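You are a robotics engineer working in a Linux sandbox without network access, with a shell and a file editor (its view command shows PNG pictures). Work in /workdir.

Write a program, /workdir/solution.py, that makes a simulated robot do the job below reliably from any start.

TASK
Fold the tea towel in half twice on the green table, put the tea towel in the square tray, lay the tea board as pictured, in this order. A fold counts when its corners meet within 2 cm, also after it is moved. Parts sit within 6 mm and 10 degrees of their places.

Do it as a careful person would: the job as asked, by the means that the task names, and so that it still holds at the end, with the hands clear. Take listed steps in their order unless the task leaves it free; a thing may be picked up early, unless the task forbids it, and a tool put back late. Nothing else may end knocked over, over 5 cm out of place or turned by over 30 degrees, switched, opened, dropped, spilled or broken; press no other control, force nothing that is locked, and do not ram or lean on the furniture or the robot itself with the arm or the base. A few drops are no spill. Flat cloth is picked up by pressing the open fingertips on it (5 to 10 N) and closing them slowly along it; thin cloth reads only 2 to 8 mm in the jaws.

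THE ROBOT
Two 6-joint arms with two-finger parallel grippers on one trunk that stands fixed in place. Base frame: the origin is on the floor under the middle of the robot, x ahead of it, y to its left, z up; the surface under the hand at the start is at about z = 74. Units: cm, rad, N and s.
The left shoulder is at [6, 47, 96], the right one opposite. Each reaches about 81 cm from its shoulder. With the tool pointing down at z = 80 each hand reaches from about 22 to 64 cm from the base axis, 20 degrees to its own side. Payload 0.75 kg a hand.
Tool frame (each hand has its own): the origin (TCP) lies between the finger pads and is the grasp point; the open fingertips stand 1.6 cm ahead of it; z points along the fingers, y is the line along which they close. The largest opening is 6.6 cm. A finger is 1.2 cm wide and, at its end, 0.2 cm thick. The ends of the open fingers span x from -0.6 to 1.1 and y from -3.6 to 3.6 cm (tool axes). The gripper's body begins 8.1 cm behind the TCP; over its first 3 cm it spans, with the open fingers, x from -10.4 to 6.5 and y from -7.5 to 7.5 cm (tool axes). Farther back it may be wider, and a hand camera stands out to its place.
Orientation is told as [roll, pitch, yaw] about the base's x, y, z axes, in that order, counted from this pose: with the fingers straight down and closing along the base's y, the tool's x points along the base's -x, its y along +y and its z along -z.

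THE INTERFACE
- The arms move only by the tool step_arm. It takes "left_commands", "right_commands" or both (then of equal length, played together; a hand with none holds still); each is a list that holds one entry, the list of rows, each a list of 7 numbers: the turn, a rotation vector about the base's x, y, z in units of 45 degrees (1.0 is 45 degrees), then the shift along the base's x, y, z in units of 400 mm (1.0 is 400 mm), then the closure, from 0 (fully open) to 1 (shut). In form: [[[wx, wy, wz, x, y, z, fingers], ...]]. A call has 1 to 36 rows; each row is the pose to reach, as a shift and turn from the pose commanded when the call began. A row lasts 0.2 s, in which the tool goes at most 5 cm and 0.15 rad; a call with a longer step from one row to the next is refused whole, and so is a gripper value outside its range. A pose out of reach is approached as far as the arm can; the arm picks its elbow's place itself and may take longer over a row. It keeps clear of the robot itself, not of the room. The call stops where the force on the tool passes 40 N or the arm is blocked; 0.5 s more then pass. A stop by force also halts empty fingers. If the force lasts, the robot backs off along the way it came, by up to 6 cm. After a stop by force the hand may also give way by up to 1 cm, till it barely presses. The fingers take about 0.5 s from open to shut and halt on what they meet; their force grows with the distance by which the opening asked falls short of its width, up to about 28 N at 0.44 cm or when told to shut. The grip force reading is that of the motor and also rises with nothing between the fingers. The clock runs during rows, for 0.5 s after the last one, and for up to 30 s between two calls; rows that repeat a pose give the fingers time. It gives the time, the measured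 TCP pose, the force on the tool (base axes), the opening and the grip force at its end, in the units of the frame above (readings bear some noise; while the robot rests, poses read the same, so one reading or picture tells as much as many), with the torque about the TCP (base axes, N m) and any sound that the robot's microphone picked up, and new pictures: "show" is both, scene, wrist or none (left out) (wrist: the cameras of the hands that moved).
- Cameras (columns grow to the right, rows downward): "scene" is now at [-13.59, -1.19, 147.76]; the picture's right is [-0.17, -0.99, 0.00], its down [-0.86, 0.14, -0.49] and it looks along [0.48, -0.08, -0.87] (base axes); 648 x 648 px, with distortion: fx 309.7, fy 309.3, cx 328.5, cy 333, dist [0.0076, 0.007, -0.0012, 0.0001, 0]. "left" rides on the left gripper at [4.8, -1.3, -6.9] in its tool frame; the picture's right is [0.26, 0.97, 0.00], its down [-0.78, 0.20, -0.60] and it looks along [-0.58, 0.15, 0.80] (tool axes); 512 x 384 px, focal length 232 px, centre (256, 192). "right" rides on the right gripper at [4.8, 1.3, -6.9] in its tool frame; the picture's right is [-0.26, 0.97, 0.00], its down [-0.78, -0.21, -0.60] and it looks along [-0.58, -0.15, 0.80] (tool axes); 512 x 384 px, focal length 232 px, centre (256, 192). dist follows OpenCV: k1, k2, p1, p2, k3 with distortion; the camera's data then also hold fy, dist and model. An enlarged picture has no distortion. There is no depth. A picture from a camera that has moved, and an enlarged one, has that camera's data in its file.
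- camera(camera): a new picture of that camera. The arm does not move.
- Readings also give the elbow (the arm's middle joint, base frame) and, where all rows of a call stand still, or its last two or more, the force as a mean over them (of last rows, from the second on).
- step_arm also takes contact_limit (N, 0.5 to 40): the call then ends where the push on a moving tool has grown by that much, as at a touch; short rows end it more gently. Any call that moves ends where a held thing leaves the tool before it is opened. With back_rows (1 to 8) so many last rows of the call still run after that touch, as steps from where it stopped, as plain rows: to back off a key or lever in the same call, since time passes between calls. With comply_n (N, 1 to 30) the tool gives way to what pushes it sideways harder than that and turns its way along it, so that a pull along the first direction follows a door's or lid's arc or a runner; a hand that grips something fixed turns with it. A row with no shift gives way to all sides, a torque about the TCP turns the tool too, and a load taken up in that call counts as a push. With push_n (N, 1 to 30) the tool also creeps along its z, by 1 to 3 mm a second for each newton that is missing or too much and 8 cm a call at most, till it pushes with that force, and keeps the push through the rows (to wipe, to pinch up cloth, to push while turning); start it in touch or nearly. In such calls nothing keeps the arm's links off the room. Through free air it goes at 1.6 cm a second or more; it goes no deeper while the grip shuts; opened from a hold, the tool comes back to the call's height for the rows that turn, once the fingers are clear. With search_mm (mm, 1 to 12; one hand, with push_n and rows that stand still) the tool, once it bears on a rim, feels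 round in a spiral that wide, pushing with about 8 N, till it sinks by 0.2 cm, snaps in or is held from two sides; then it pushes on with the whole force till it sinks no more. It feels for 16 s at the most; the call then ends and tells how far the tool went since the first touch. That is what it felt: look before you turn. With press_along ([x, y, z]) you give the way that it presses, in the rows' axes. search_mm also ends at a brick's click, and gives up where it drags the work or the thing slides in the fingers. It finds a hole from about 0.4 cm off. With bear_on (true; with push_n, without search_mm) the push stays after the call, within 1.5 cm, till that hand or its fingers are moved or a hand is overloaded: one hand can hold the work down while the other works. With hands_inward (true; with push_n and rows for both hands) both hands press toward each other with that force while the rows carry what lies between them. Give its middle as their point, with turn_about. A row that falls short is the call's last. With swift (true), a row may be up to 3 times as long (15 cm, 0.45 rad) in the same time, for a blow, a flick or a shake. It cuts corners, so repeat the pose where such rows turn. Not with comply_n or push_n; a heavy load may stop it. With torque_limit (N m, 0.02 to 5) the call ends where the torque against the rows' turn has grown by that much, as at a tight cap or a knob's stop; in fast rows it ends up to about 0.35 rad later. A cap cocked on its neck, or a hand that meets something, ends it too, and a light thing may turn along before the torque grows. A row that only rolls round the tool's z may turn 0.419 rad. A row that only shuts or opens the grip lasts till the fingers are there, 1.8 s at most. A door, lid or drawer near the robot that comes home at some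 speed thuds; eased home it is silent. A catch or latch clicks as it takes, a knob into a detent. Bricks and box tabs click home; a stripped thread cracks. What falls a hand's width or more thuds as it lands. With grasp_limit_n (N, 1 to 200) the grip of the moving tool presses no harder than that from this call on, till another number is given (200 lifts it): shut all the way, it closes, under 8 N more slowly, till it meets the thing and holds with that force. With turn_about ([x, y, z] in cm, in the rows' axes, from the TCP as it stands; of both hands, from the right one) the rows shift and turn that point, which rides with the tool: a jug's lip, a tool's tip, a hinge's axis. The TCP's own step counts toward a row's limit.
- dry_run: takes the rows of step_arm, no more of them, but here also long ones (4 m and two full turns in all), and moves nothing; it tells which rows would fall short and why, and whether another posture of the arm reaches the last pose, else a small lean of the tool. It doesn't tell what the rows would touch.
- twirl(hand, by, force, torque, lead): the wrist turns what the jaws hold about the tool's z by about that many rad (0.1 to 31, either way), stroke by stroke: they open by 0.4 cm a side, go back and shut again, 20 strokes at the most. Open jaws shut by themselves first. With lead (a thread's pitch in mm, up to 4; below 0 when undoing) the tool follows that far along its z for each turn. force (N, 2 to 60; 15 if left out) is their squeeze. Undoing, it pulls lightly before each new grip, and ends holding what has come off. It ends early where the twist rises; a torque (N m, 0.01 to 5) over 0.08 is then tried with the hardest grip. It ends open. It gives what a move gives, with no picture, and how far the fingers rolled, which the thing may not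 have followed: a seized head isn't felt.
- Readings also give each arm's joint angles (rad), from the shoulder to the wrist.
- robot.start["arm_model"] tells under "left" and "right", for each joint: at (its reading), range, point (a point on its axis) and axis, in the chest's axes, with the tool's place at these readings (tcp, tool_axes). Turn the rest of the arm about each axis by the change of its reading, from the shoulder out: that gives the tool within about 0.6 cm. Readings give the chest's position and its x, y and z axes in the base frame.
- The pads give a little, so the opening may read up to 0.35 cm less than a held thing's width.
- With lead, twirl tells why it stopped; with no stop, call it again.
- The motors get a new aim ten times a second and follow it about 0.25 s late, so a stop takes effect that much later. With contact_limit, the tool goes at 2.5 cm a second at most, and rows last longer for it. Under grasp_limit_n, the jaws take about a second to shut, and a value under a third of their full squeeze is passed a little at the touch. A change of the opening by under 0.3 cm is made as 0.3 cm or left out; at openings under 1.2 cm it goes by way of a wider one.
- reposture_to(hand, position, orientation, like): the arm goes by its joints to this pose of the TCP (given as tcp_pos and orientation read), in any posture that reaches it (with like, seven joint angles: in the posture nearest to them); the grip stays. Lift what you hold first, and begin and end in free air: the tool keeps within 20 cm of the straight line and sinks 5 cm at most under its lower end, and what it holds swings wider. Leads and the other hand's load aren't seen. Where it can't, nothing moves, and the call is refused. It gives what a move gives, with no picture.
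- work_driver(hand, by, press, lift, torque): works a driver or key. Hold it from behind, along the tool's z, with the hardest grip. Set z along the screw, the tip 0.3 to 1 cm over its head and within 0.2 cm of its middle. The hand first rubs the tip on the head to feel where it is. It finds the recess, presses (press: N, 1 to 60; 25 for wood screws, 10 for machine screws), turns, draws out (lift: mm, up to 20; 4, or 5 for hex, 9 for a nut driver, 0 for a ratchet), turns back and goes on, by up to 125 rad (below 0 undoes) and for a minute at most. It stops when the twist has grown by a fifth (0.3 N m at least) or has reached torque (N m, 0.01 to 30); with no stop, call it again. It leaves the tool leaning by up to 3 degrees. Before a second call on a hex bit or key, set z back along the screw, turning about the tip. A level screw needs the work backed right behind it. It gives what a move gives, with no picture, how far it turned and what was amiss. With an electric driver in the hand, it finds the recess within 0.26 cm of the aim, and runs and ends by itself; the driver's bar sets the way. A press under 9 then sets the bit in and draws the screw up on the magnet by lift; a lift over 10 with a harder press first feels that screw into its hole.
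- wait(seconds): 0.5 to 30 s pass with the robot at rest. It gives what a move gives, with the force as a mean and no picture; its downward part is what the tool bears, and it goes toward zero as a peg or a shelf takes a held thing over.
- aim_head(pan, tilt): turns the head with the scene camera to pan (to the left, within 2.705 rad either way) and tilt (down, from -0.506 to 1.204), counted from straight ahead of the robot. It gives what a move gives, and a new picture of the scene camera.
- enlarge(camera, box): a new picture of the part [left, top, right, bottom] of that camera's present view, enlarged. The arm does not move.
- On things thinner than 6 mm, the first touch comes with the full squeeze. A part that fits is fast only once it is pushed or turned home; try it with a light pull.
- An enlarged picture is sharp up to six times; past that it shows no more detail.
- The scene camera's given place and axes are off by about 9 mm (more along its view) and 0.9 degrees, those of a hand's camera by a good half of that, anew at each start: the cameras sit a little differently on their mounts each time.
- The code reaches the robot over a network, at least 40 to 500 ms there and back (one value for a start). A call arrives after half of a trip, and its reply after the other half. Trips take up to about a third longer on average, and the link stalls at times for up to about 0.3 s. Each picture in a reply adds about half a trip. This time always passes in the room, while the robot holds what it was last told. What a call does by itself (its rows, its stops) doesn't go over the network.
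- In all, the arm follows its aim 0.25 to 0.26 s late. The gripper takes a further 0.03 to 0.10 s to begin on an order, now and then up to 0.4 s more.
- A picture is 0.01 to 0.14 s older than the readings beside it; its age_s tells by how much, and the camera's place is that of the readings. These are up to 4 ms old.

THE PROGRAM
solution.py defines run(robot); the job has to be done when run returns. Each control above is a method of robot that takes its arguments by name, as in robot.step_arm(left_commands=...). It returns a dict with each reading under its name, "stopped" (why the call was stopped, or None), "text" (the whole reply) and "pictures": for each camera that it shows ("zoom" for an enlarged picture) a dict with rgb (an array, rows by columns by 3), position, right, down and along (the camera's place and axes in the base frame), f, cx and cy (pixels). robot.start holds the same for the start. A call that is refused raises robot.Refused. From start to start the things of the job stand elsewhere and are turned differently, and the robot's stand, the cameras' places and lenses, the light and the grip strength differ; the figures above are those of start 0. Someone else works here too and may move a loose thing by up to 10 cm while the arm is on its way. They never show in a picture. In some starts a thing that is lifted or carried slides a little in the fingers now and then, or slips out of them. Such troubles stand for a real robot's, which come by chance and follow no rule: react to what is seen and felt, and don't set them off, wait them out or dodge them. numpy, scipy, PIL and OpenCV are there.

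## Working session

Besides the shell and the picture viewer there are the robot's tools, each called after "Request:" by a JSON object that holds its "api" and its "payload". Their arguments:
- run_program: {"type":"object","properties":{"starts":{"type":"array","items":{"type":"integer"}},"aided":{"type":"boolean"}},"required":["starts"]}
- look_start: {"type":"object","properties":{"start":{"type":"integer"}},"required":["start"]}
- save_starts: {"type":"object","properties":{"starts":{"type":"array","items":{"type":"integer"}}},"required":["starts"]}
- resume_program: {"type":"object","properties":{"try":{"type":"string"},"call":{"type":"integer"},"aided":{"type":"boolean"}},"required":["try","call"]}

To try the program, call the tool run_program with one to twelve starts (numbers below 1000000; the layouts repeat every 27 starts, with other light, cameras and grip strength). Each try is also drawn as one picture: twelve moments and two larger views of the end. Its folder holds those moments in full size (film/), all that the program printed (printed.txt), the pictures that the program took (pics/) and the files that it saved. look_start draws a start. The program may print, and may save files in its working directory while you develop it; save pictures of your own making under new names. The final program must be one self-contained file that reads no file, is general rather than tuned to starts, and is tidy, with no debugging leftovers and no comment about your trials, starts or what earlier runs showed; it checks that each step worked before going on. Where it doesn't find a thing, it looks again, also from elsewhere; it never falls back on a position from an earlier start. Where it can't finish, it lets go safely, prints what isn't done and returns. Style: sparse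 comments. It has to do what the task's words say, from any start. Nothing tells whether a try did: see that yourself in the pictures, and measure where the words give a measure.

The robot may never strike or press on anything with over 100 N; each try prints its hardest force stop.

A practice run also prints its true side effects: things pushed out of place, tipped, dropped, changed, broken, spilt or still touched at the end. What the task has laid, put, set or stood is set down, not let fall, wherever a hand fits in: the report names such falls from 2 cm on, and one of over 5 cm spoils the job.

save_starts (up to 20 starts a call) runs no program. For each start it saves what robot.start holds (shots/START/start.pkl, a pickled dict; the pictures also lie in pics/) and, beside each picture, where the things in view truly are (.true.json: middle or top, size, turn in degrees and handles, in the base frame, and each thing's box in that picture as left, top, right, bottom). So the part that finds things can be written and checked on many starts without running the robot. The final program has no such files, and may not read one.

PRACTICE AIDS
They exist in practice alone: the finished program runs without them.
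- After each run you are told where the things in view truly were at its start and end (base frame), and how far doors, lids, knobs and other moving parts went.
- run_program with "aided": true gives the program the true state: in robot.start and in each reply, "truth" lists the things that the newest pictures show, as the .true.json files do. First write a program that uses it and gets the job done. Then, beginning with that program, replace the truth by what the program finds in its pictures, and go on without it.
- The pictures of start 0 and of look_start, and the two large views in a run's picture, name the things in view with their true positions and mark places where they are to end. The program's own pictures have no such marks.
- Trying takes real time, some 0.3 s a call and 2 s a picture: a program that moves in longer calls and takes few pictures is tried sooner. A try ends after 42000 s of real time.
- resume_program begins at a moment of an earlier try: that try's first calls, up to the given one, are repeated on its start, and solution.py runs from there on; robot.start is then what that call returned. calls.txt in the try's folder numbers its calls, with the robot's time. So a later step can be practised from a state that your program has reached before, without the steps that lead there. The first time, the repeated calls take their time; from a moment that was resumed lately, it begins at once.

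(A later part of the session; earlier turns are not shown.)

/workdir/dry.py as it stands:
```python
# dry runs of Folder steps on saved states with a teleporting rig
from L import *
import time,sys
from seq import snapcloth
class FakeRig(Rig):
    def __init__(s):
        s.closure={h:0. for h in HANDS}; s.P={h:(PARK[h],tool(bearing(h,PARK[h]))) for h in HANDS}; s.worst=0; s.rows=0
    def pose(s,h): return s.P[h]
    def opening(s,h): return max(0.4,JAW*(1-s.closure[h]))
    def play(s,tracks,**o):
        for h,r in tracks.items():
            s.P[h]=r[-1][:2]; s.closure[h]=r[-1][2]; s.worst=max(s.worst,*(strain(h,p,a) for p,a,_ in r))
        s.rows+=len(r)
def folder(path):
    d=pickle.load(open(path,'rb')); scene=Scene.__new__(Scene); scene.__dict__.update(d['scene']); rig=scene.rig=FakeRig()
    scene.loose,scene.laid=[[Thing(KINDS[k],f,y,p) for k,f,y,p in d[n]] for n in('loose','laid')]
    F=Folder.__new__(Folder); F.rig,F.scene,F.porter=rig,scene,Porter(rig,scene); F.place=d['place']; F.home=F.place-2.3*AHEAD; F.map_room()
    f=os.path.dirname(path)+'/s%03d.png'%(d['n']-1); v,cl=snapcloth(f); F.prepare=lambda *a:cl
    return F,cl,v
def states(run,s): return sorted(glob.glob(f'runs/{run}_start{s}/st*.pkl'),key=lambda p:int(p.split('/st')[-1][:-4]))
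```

View /workdir/pics/a.png

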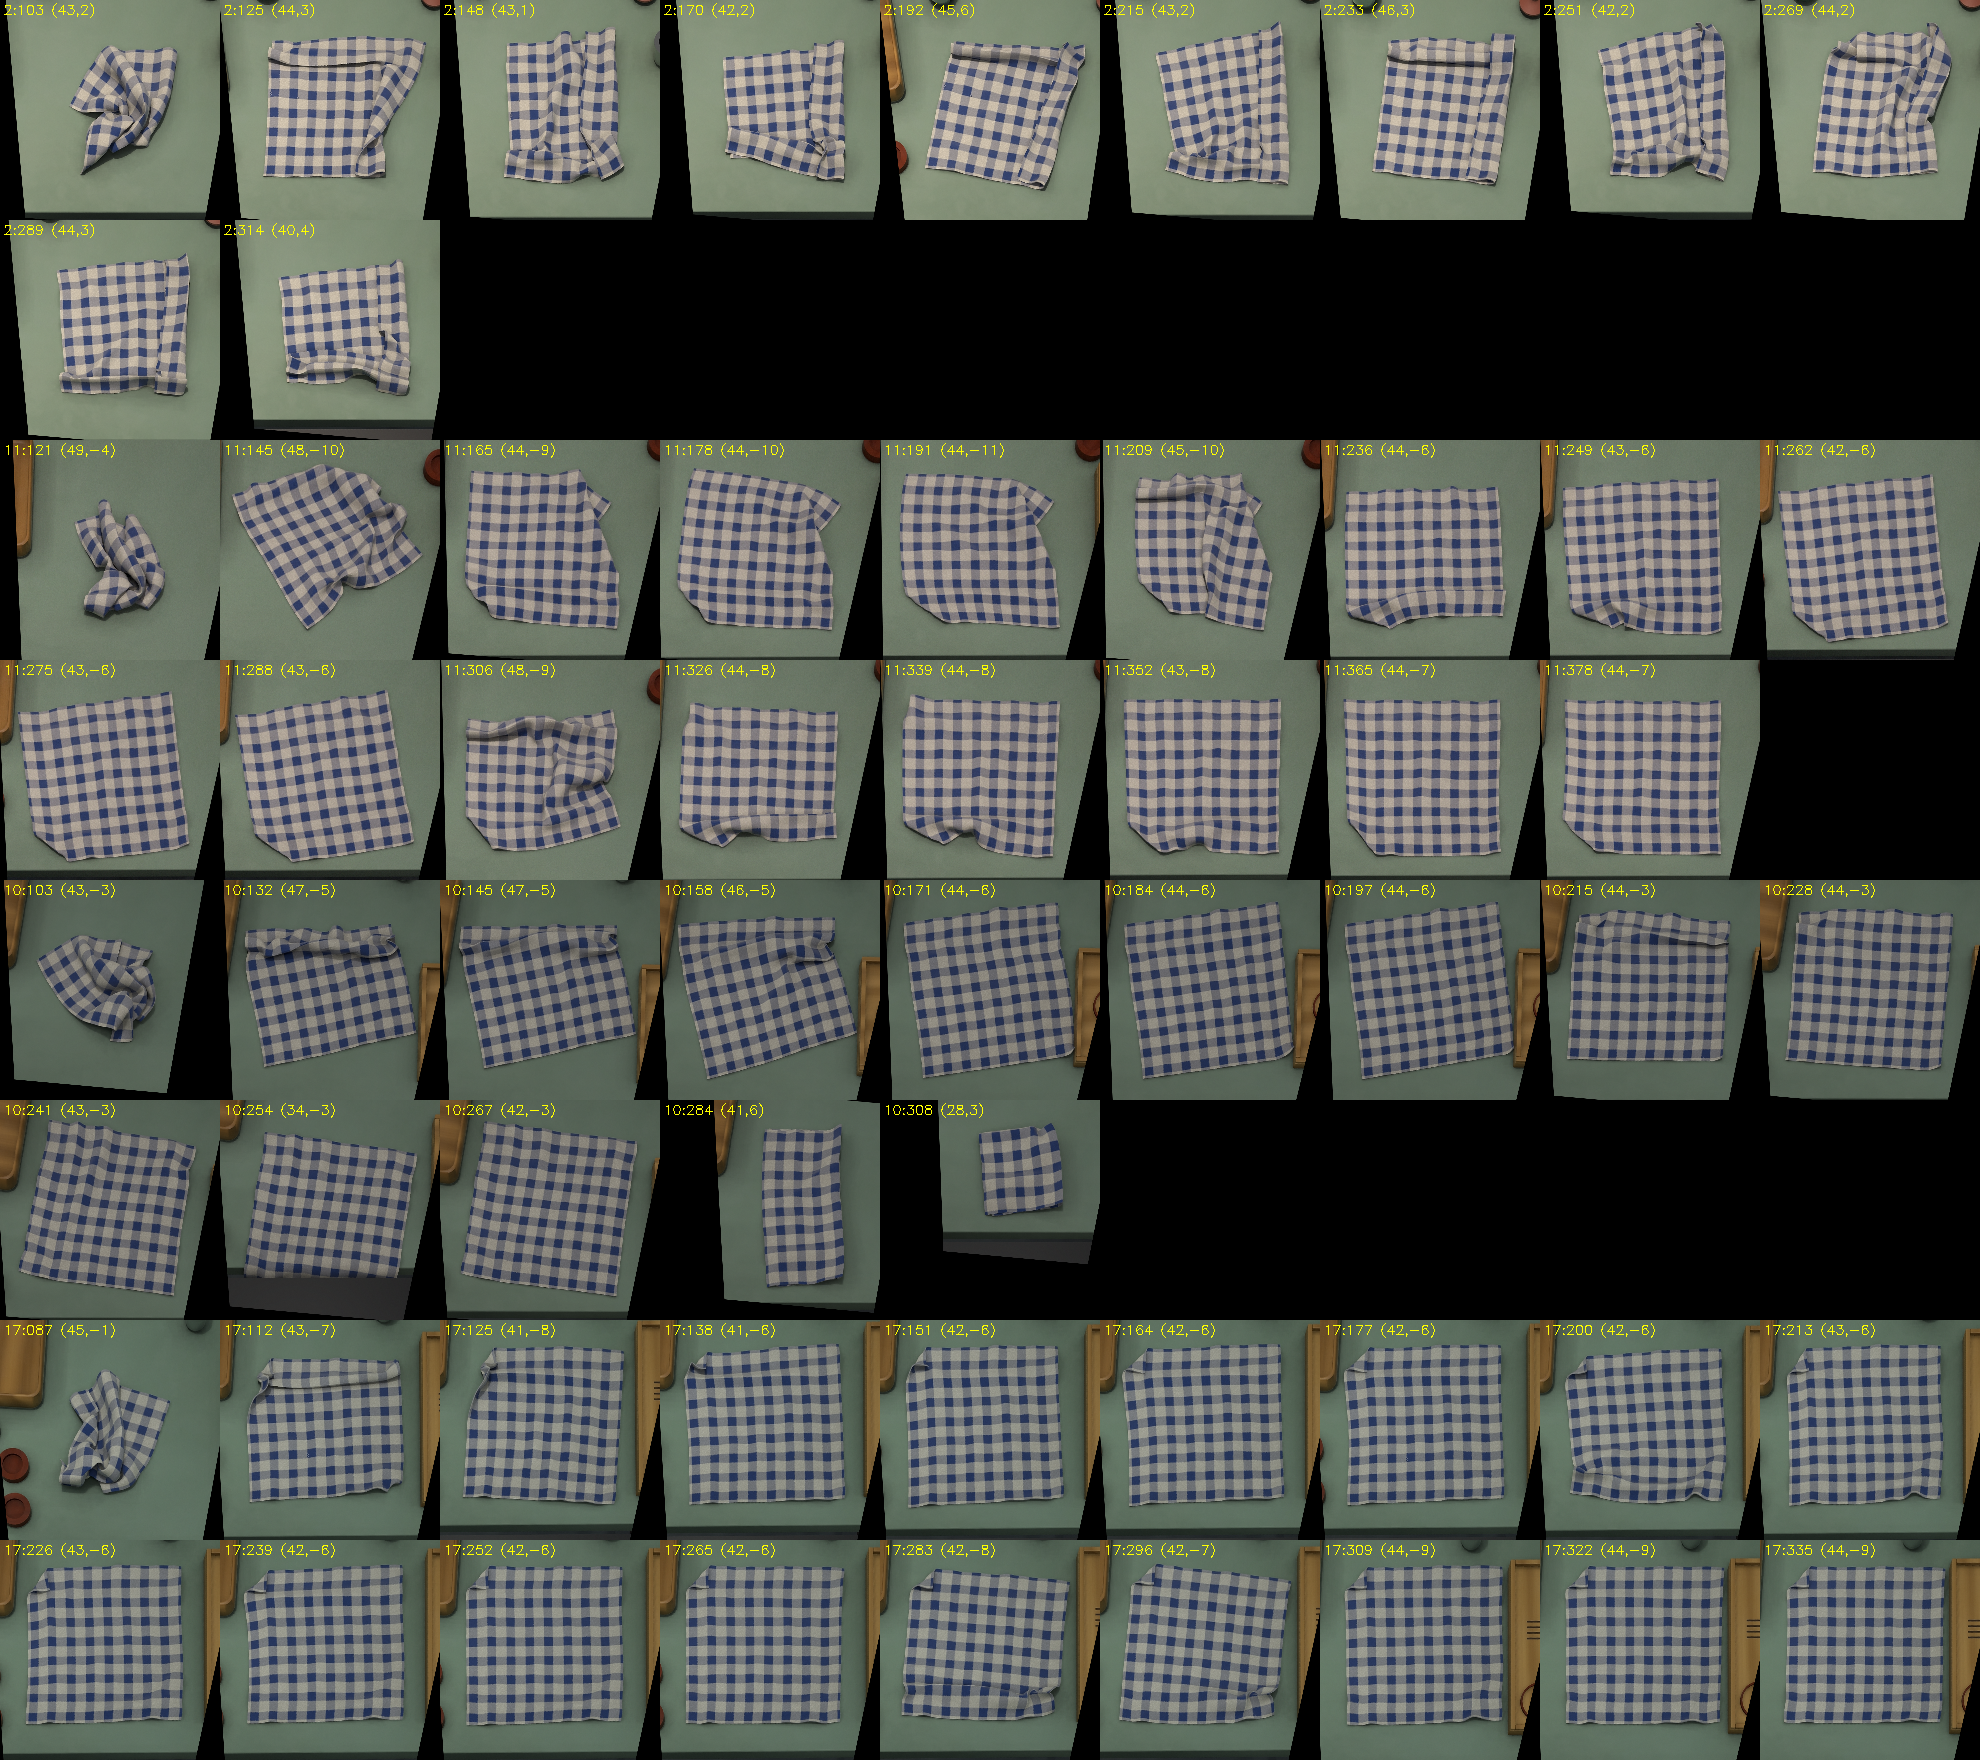

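```bash
cd /workdir; sed -n 260,461p src/a_core.py; cat d2.py; grep -n "def gripper_points" -A32 src/e_porter.py
```

```text
class Grid:
    """A patch of a level plane as an array: rows along x, columns along y."""

    def __init__(self, low, high, step):
        self.low, self.step = np.asarray(low, float), step
        axes = [np.arange(a, b, step) for a, b in zip(low, high)]
        self.xy = np.stack(np.meshgrid(*axes, indexing="ij"), -1)
        self.shape = self.xy.shape[:2]

    def rectify(self, view, image, z):
        return sample(image, view.project(at(self.xy, z)))

    def read(self, image, xy):
        index = (np.asarray(xy)[..., :2] - self.low) / self.step
        flat = ndimage.map_coordinates(image, index.reshape(-1, 2).T, order=1)
        return flat.reshape(index.shape[:-1])

    def index(self, xy):
        index = np.round((np.asarray(xy)[..., :2] - self.low) / self.step).astype(int)
        return tuple(np.moveaxis(np.clip(index, 0, np.array(self.shape) - 1), -1, 0))

    def distance_to(self, mask):
        return cv2.distanceTransform(np.uint8(~mask), cv2.DIST_L2, cv2.DIST_MASK_PRECISE).clip(0, 1e3) * self.step

    def outline(self, mask):
        return self.low + self.step * cv2.convexHull(np.argwhere(mask).astype(np.int32))[:, 0]

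    def peak(self, image):
        return self.xy[np.unravel_index(np.argmax(image), self.shape)]

    def ring_mean(self, image, inner, outer):
        n = int(outer / self.step) + 1
        radius = np.hypot(*np.mgrid[-n:n + 1, -n:n + 1]) * self.step
        kernel = ((radius >= inner) & (radius <= outer)).astype(np.float32)
        return cv2.filter2D(image.astype(np.float32), -1, kernel / kernel.sum(), borderType=cv2.BORDER_CONSTANT)


# ---------------------------------------------------------------- the robot

class Rig:
    """The robot in true coordinates: readings and commands pass through the calibration."""

    def __init__(self, robot):
        self.robot, self.reading = robot, robot.start
        self.errors = {hand: ARM_USUAL for hand in HANDS}
        self.head_errors = np.zeros(6)
        self.closure = {hand: 0.0 for hand in HANDS}
        self.aim = {hand: self.joints(hand) - sag(self.joints(hand)) for hand in HANDS}
        self.lens = {name: View.of(picture) for name, picture in robot.start["pictures"].items()}
        self.green = {name: view.table_colour() for name, view in self.lens.items()}
        self.mount = {}
        for hand in HANDS:
            position, axes = self.read_pose(hand)
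            self.mount[hand] = (axes.T @ (self.lens[hand].position - position), axes.T @ self.lens[hand].axes)

    def read_pose(self, hand):
        axes = Rotation.from_euler("xyz", self.reading[hand + "_orientation"]).as_matrix() @ FINGERS_DOWN
        return np.array(self.reading[hand + "_tcp_pos"]), axes

    def pose(self, hand):
        return true_pose(hand, *self.read_pose(hand), self.errors[hand])

    def position(self, hand):
        return self.pose(hand)[0]

    def axes(self, hand):
        return self.pose(hand)[1]

    def opening(self, hand):
        return self.reading[hand + "_opening"]

    def true_camera(self, camera, view, errors=None):
        """Where a camera really is, given the place that came with its picture."""
        if camera == "scene":
            errors = self.head_errors if errors is None else errors
            return view.position + errors[3:], turn(errors[:3]) @ view.axes
        errors = self.errors[camera] if errors is None else errors
        offset, turned = self.mount[camera]
        axes = view.axes @ turned.T
        position, axes = true_pose(camera, view.position - axes @ offset, axes, errors)
        return position + axes @ (offset + errors[9:12]), axes @ turned @ turn(errors[6:9])

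    def calibrated(self, camera, view):
        return view.placed(*self.true_camera(camera, view), self.green[camera])

    def camera_now(self, camera):
        lens = self.lens[camera]
        if camera != "scene":
            position, axes = self.read_pose(camera)
            lens = lens.placed(position + axes @ self.mount[camera][0], axes @ self.mount[camera][1])
        return self.calibrated(camera, lens)

    def aim_head(self, pan, tilt):
        self.reading = self.robot.aim_head(pan=pan, tilt=tilt)
        self.lens["scene"] = View.of(self.reading["pictures"]["scene"])

    def raw_look(self, camera, points, margin=0.0):
        """A picture enlarged on some points, with a margin in cm round them."""
        lens = self.camera_now(camera)
        size = np.array(lens.rgb.shape[1::-1])
        points = np.reshape(points, (-1, 3))
        pixels, pad = lens.project(points), margin * lens.pixels_per_cm(points)[:, None]
        low, high = (pixels - pad).min(0), (pixels + pad).max(0)
        box = size * np.clip(np.max((high - low) / size), 1 / 6, 1)
        if box[0] > 0.9 * size[0] and camera != "scene":
            return View.of(self.robot.camera(camera=camera)["pictures"][camera])
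        corner = np.clip((low + high - box) / 2, 0, size - box)
        reply = self.robot.enlarge(camera=camera, box=[int(v) for v in (*corner, *(corner + box))])
        return View.of(reply["pictures"]["zoom"])

    def look(self, camera, points, margin=0.0):
        return self.calibrated(camera, self.raw_look(camera, points, margin))

    def raw_panorama(self):
        """The whole work area as one sharp picture of the scene camera."""
        tiles = [self.raw_look("scene", at([[21, y + 19], [21, y - 19], [96, y]], TABLE), 2) for y in (-44, -6, 32)]
        f = max(tile.f for tile in tiles)
        lows = [-tile.centre * f / tile.f for tile in tiles]
        highs = [low + np.array(tile.rgb.shape[1::-1]) * f / tile.f for low, tile in zip(lows, tiles)]
        origin = np.min(lows, 0)
        size = tuple((np.max(highs, 0) - origin).astype(int).tolist())
        canvas = np.zeros((size[1], size[0], 3), np.uint8)
        for tile, low in zip(tiles, lows):
            affine = np.c_[np.eye(2) * f / tile.f, low - origin]
            covered = cv2.warpAffine(np.full(tile.rgb.shape[:2], 255, np.uint8), affine, size) == 255
            canvas[covered] = cv2.warpAffine(tile.rgb, affine, size)[covered]
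        return View(canvas, f, -origin, tiles[0].position, tiles[0].axes)

    def joints(self, hand):
        return inverse(hand, *self.read_pose(hand))

    def play(self, tracks, **options):
        """Run rows of true (position, axes, closure) for one or both hands; tells why it stopped."""
        before = {hand: self.joints(hand) for hand in tracks}
        aims, ends = {}, {}
        for hand, rows in tracks.items():
            q = before[hand]
            slack = np.clip(q - sag(q) - self.aim[hand], -friction(q), friction(q))
            aims[hand] = [(*forward(hand, q - slack - sag(q)), self.closure[hand])]
            for position, axes, closure in rows:
                last, q = q, inverse(hand, *nominal_pose(hand, position, axes, self.errors[hand]))
                slack = np.clip(slack - 8 * wrap(q - last), -friction(q), friction(q))
                aims[hand].append((*forward(hand, q - slack - sag(q)), closure))
            ends[hand] = q, slack
        stopped = self.send(within_limits(aims), options)
        for hand in tracks:
            q, (end, slack) = self.joints(hand), ends[hand]
            slid = (np.abs(q - before[hand]) > 0.004) & (np.abs(slack) >= friction(end)) | ("push_n" in options)
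            self.aim[hand] = q - sag(q) - np.clip(slack + ~slid * (q - end), -friction(q), friction(q))
        return stopped

    def send(self, aims, options):
        for first in range(0, len(next(iter(aims.values()))) - 1, 36):
            commands = {}
            for hand, rows in aims.items():
                (position, axes, _), *rows = rows[first:first + 37]
                commands[hand + "_commands"] = [[
                    [*(turn_vector(a @ axes.T) / (np.pi / 4)).tolist(), *((p - position) / 40).tolist(),
                     float(np.clip(closure, 0, 1))] for p, a, closure in rows]]
                self.closure[hand] = rows[-1][2]
            self.reading = self.robot.step_arm(**commands, **options)
            if self.reading["stopped"]:
                return self.reading["stopped"]
        return None

    def move(self, goals, speed=4.2, spin=0.125, rows=1, **options):
        """Go through waypoints (position, axes, opening) in straight lines; None keeps a value."""
        state = {}
        for hand in goals:
            position, axes = self.pose(hand)
            state[hand] = np.r_[position, lean_and_yaw(hand, position, axes), self.closure[hand]]
        tracks = {hand: [] for hand in goals}
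        for waypoints in zip(*goals.values()):
            ends = {}
            for hand, (position, axes, opening) in zip(goals, waypoints):
                end = ends[hand] = state[hand].copy()
                if position is not None:
                    end[:3] = position
                if axes is not None:
                    end[3:6] = lean_and_yaw(hand, end[:3], axes)
                if opening is not None:
                    end[6] = 1 - opening / JAW
            count = int(np.ceil(max(rows, *(max(norm((ends[h] - state[h])[:3]) / speed,
                                                norm((ends[h] - state[h])[3:6]) / spin) for h in goals))))
            for hand in goals:
                for s in np.linspace(state[hand], ends[hand], count + 1)[1:]:
                    tracks[hand].append((s[:3], turn([s[3], s[4], 0]) @ tool(s[5]), s[6]))
            state = ends
        return self.play(tracks, **options)

    def go(self, hand, position=None, axes=None, opening=None, **options):
        return self.move({hand: [(position, axes, opening)]}, **options)

    def park(self, hands=HANDS):
        goals = {}
        for hand in hands:
            position = self.position(hand)
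            raised = at(position, max(position[2], 92))
            goals[hand] = [(raised, None, None), (PARK[hand], tool(bearing(hand, PARK[hand])), JAW)]
        self.move(goals)
from dry import *
F,cl,v=folder('runs/068_start0/st10.pkl'); F.slide=lambda g,sh:print(' '.join(f'{h[0]}{np.round(x.xy)}{x.pitch:.2f}{np.round(sh[h][-1])}' for h,x in g.items())); print(F.edge,F.comb(cl))
F,cl,v=folder('runs/068_start3/st8.pkl'); F.slide=lambda g,sh:print(' '.join(f'{h[0]}{np.round(x.xy)}{x.pitch:.2f}{np.round(sh[h][-1])}' for h,x in g.items())); print(F.edge,F.comb(cl))
F,cl,v=folder('runs/068_start3/st8.pkl'); print(F.comb(cl),F.rig.worst, F.smooth(cl,{}))
for s in (14,18,4,7,9,21):
    P=states('068',s); k=[i for i,p in enumerate(P) if 'st21' in p][0]
    t=time.time(); F,cl,v=folder(P[k-1]); c,g,l,lay=F.plan_halving(cl,'right'); print(s,round(c,1),[(np.round(p+a@PAD),np.round(a[:,2],2)) for p,a in lay[-1].values()],F.fold_once(cl),F.rig.worst,round(time.time()-t))
    F,cl,v=folder(P[k]); print('   ',F.fold_again(cl),F.rig.worst,round(time.time()-t)); fin=getattr(F,'fin',None)
    if len(P)>k+1: F,cl,v=folder(P[k+1]); F.fin=fin; print('   ',F.to_tray(cl),F.rig.worst,round(time.time()-t))
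for s in (14,4,9):
    F,cl,v=folder(states('068',s)[-1]); print(F.plan_spreading(cl))
10:def gripper_points(opening):
11-    """Points on the gripper's hull in tool axes, each with how far it lies behind the fingertips."""
12-    points = [[x, side * (opening / 2 + y), TIP - back] for back in (0, 0.7, 1.4, 2.2, 3.5, 5, 6.5, 8) for side in (1, -1)
13-              for x in (-0.6 - 0.1 * back, 0, 0.6 + 0.22 * back) for y in (0, 0.3 + 0.33 * back)]
14-    points += [[x, y, -6.4] for x in (3.0, 6.5) for y in (-2.5, 0, 2.5)]
15-    points += [[x, y, z] for x in (-3.5, 0, 3.5) for y in (-7.5, -5.2, 5.2, 7.5) for z in (-8.1, -12)]
16-    points += [[x, y, z] for z, back in ((-8.1, -10.4), (-10.7, -10.4), (-13.3, -12.3), (-16, -12.3))
17-               for x in np.linspace(back, 6.5, 8) for y in (-3.3, 0, 3.3)]
18-    points += [[x, y, z] for x in (-5, 0, 5) for y in (-4, 0, 4) for z in (-19, -22.5)]
19-    return np.array(points), np.minimum(TIP - np.array(points)[:, 2], 9)
20-
21-
22-class Room:
23-    """Tells how far the gripper stays from a map of heights."""
24-
25-    def __init__(self, heights):
26-        self.levels = TABLE + np.r_[np.arange(0, 10, 0.25), 20]
27-        self.gaps = np.stack([MAP.distance_to(heights > level + 0.01) for level in self.levels]) - MAP.step / 2
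28-
29-    def spare(self, position, axes, opening):
30-        points, back = gripper_points(opening)
31-        points = position + points @ axes.T
32-        level = np.searchsorted(self.levels, points[:, 2] + 0.05 - 0.1 * back) - 1
33-        gaps = self.gaps[(np.maximum(level, 0), *MAP.index(points))]
34-        return np.where((level < 0) & (back > 2), -1, gaps - 0.08 * back).min()
35-
36-
37-def grasp_pose(thing, lean, yaw):
38-    kind, axes = thing.kind, tool(yaw, lean, yaw)
39-    height = kind.grip + (0.1 if kind is POT else 0.3) * np.sin(lean)
40-    return thing.foot + height * UP + (kind.depth - TIP) * axes[:, 2], axes
41-
42-
```

```bash
cd /workdir && ls && wc -l src/*.py exp/*.py && cat build.sh
```

```text
L.py
an60.py
body.py
body2.py
body3.py
build.sh
calfit.py
calmod.py
calmod2.py
calplan.py
calrep.py
col.py
cv.py
d1.py
d2.py
data
det.py
dry.py
ed.py
exp
fake.py
ff.py
fr.py
fz.py
kin.py
kinfit.py
last.sh
lg.sh
mont.py
obs.pkl
off.py
pick.py
pics
plans.py
potp.py
prof.py
r.sh
runs
sc.py
seq.py
shots
show_truth.py
sight.pkl
slots
solution.py
src
start0
t.py
tp.py
tp2.py
tv.py
vis.py
zones.py
zz.py
   461 src/a_core.py
   195 src/b_board.py
   129 src/c_things.py
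   175 src/d_scene.py
   133 src/e_porter.py
   266 src/f_hands.py
   183 src/g_cloth.py
   645 src/h_folder.py
   103 exp/dev.py
    15 exp/e1.py
     4 exp/e10.py
     6 exp/e11.py
     7 exp/e12.py
    57 exp/e13.py
    54 exp/e14.py
    25 exp/e15.py
     8 exp/e16.py
    13 exp/e17.py
    37 exp/e18.py
    12 exp/e19.py
    22 exp/e2.py
    20 exp/e20.py
    33 exp/e21.py
    22 exp/e22.py
    18 exp/e23.py
    10 exp/e24.py
    20 exp/e25.py
    29 exp/e26.py
    20 exp/e27.py
    10 exp/e3.py
    25 exp/e4.py
     6 exp/e5.py
    24 exp/e6.py
    22 exp/e7.py
    16 exp/e8.py
    17 exp/e9.py
    67 exp/lib0.py
     1 exp/p.py
    11 exp/r14.py
    96 exp/t2.py
    41 exp/t3.py
    10 exp/t4.py
    29 exp/t5.py
    57 exp/t6.py
    50 exp/t7.py
    18 exp/t8.py
    86 exp/tl.py
  3308 total
#!/bin/bash
# build.sh            -> final; build.sh exp/eN.py -> with dev hooks
cd /workdir
if [ -z "$1" ]; then cat src/*.py > solution.py; else cat src/*.py exp/dev.py "$@" > solution.py; fi
python3 -c "import ast;ast.parse(open('solution.py').read())"
```

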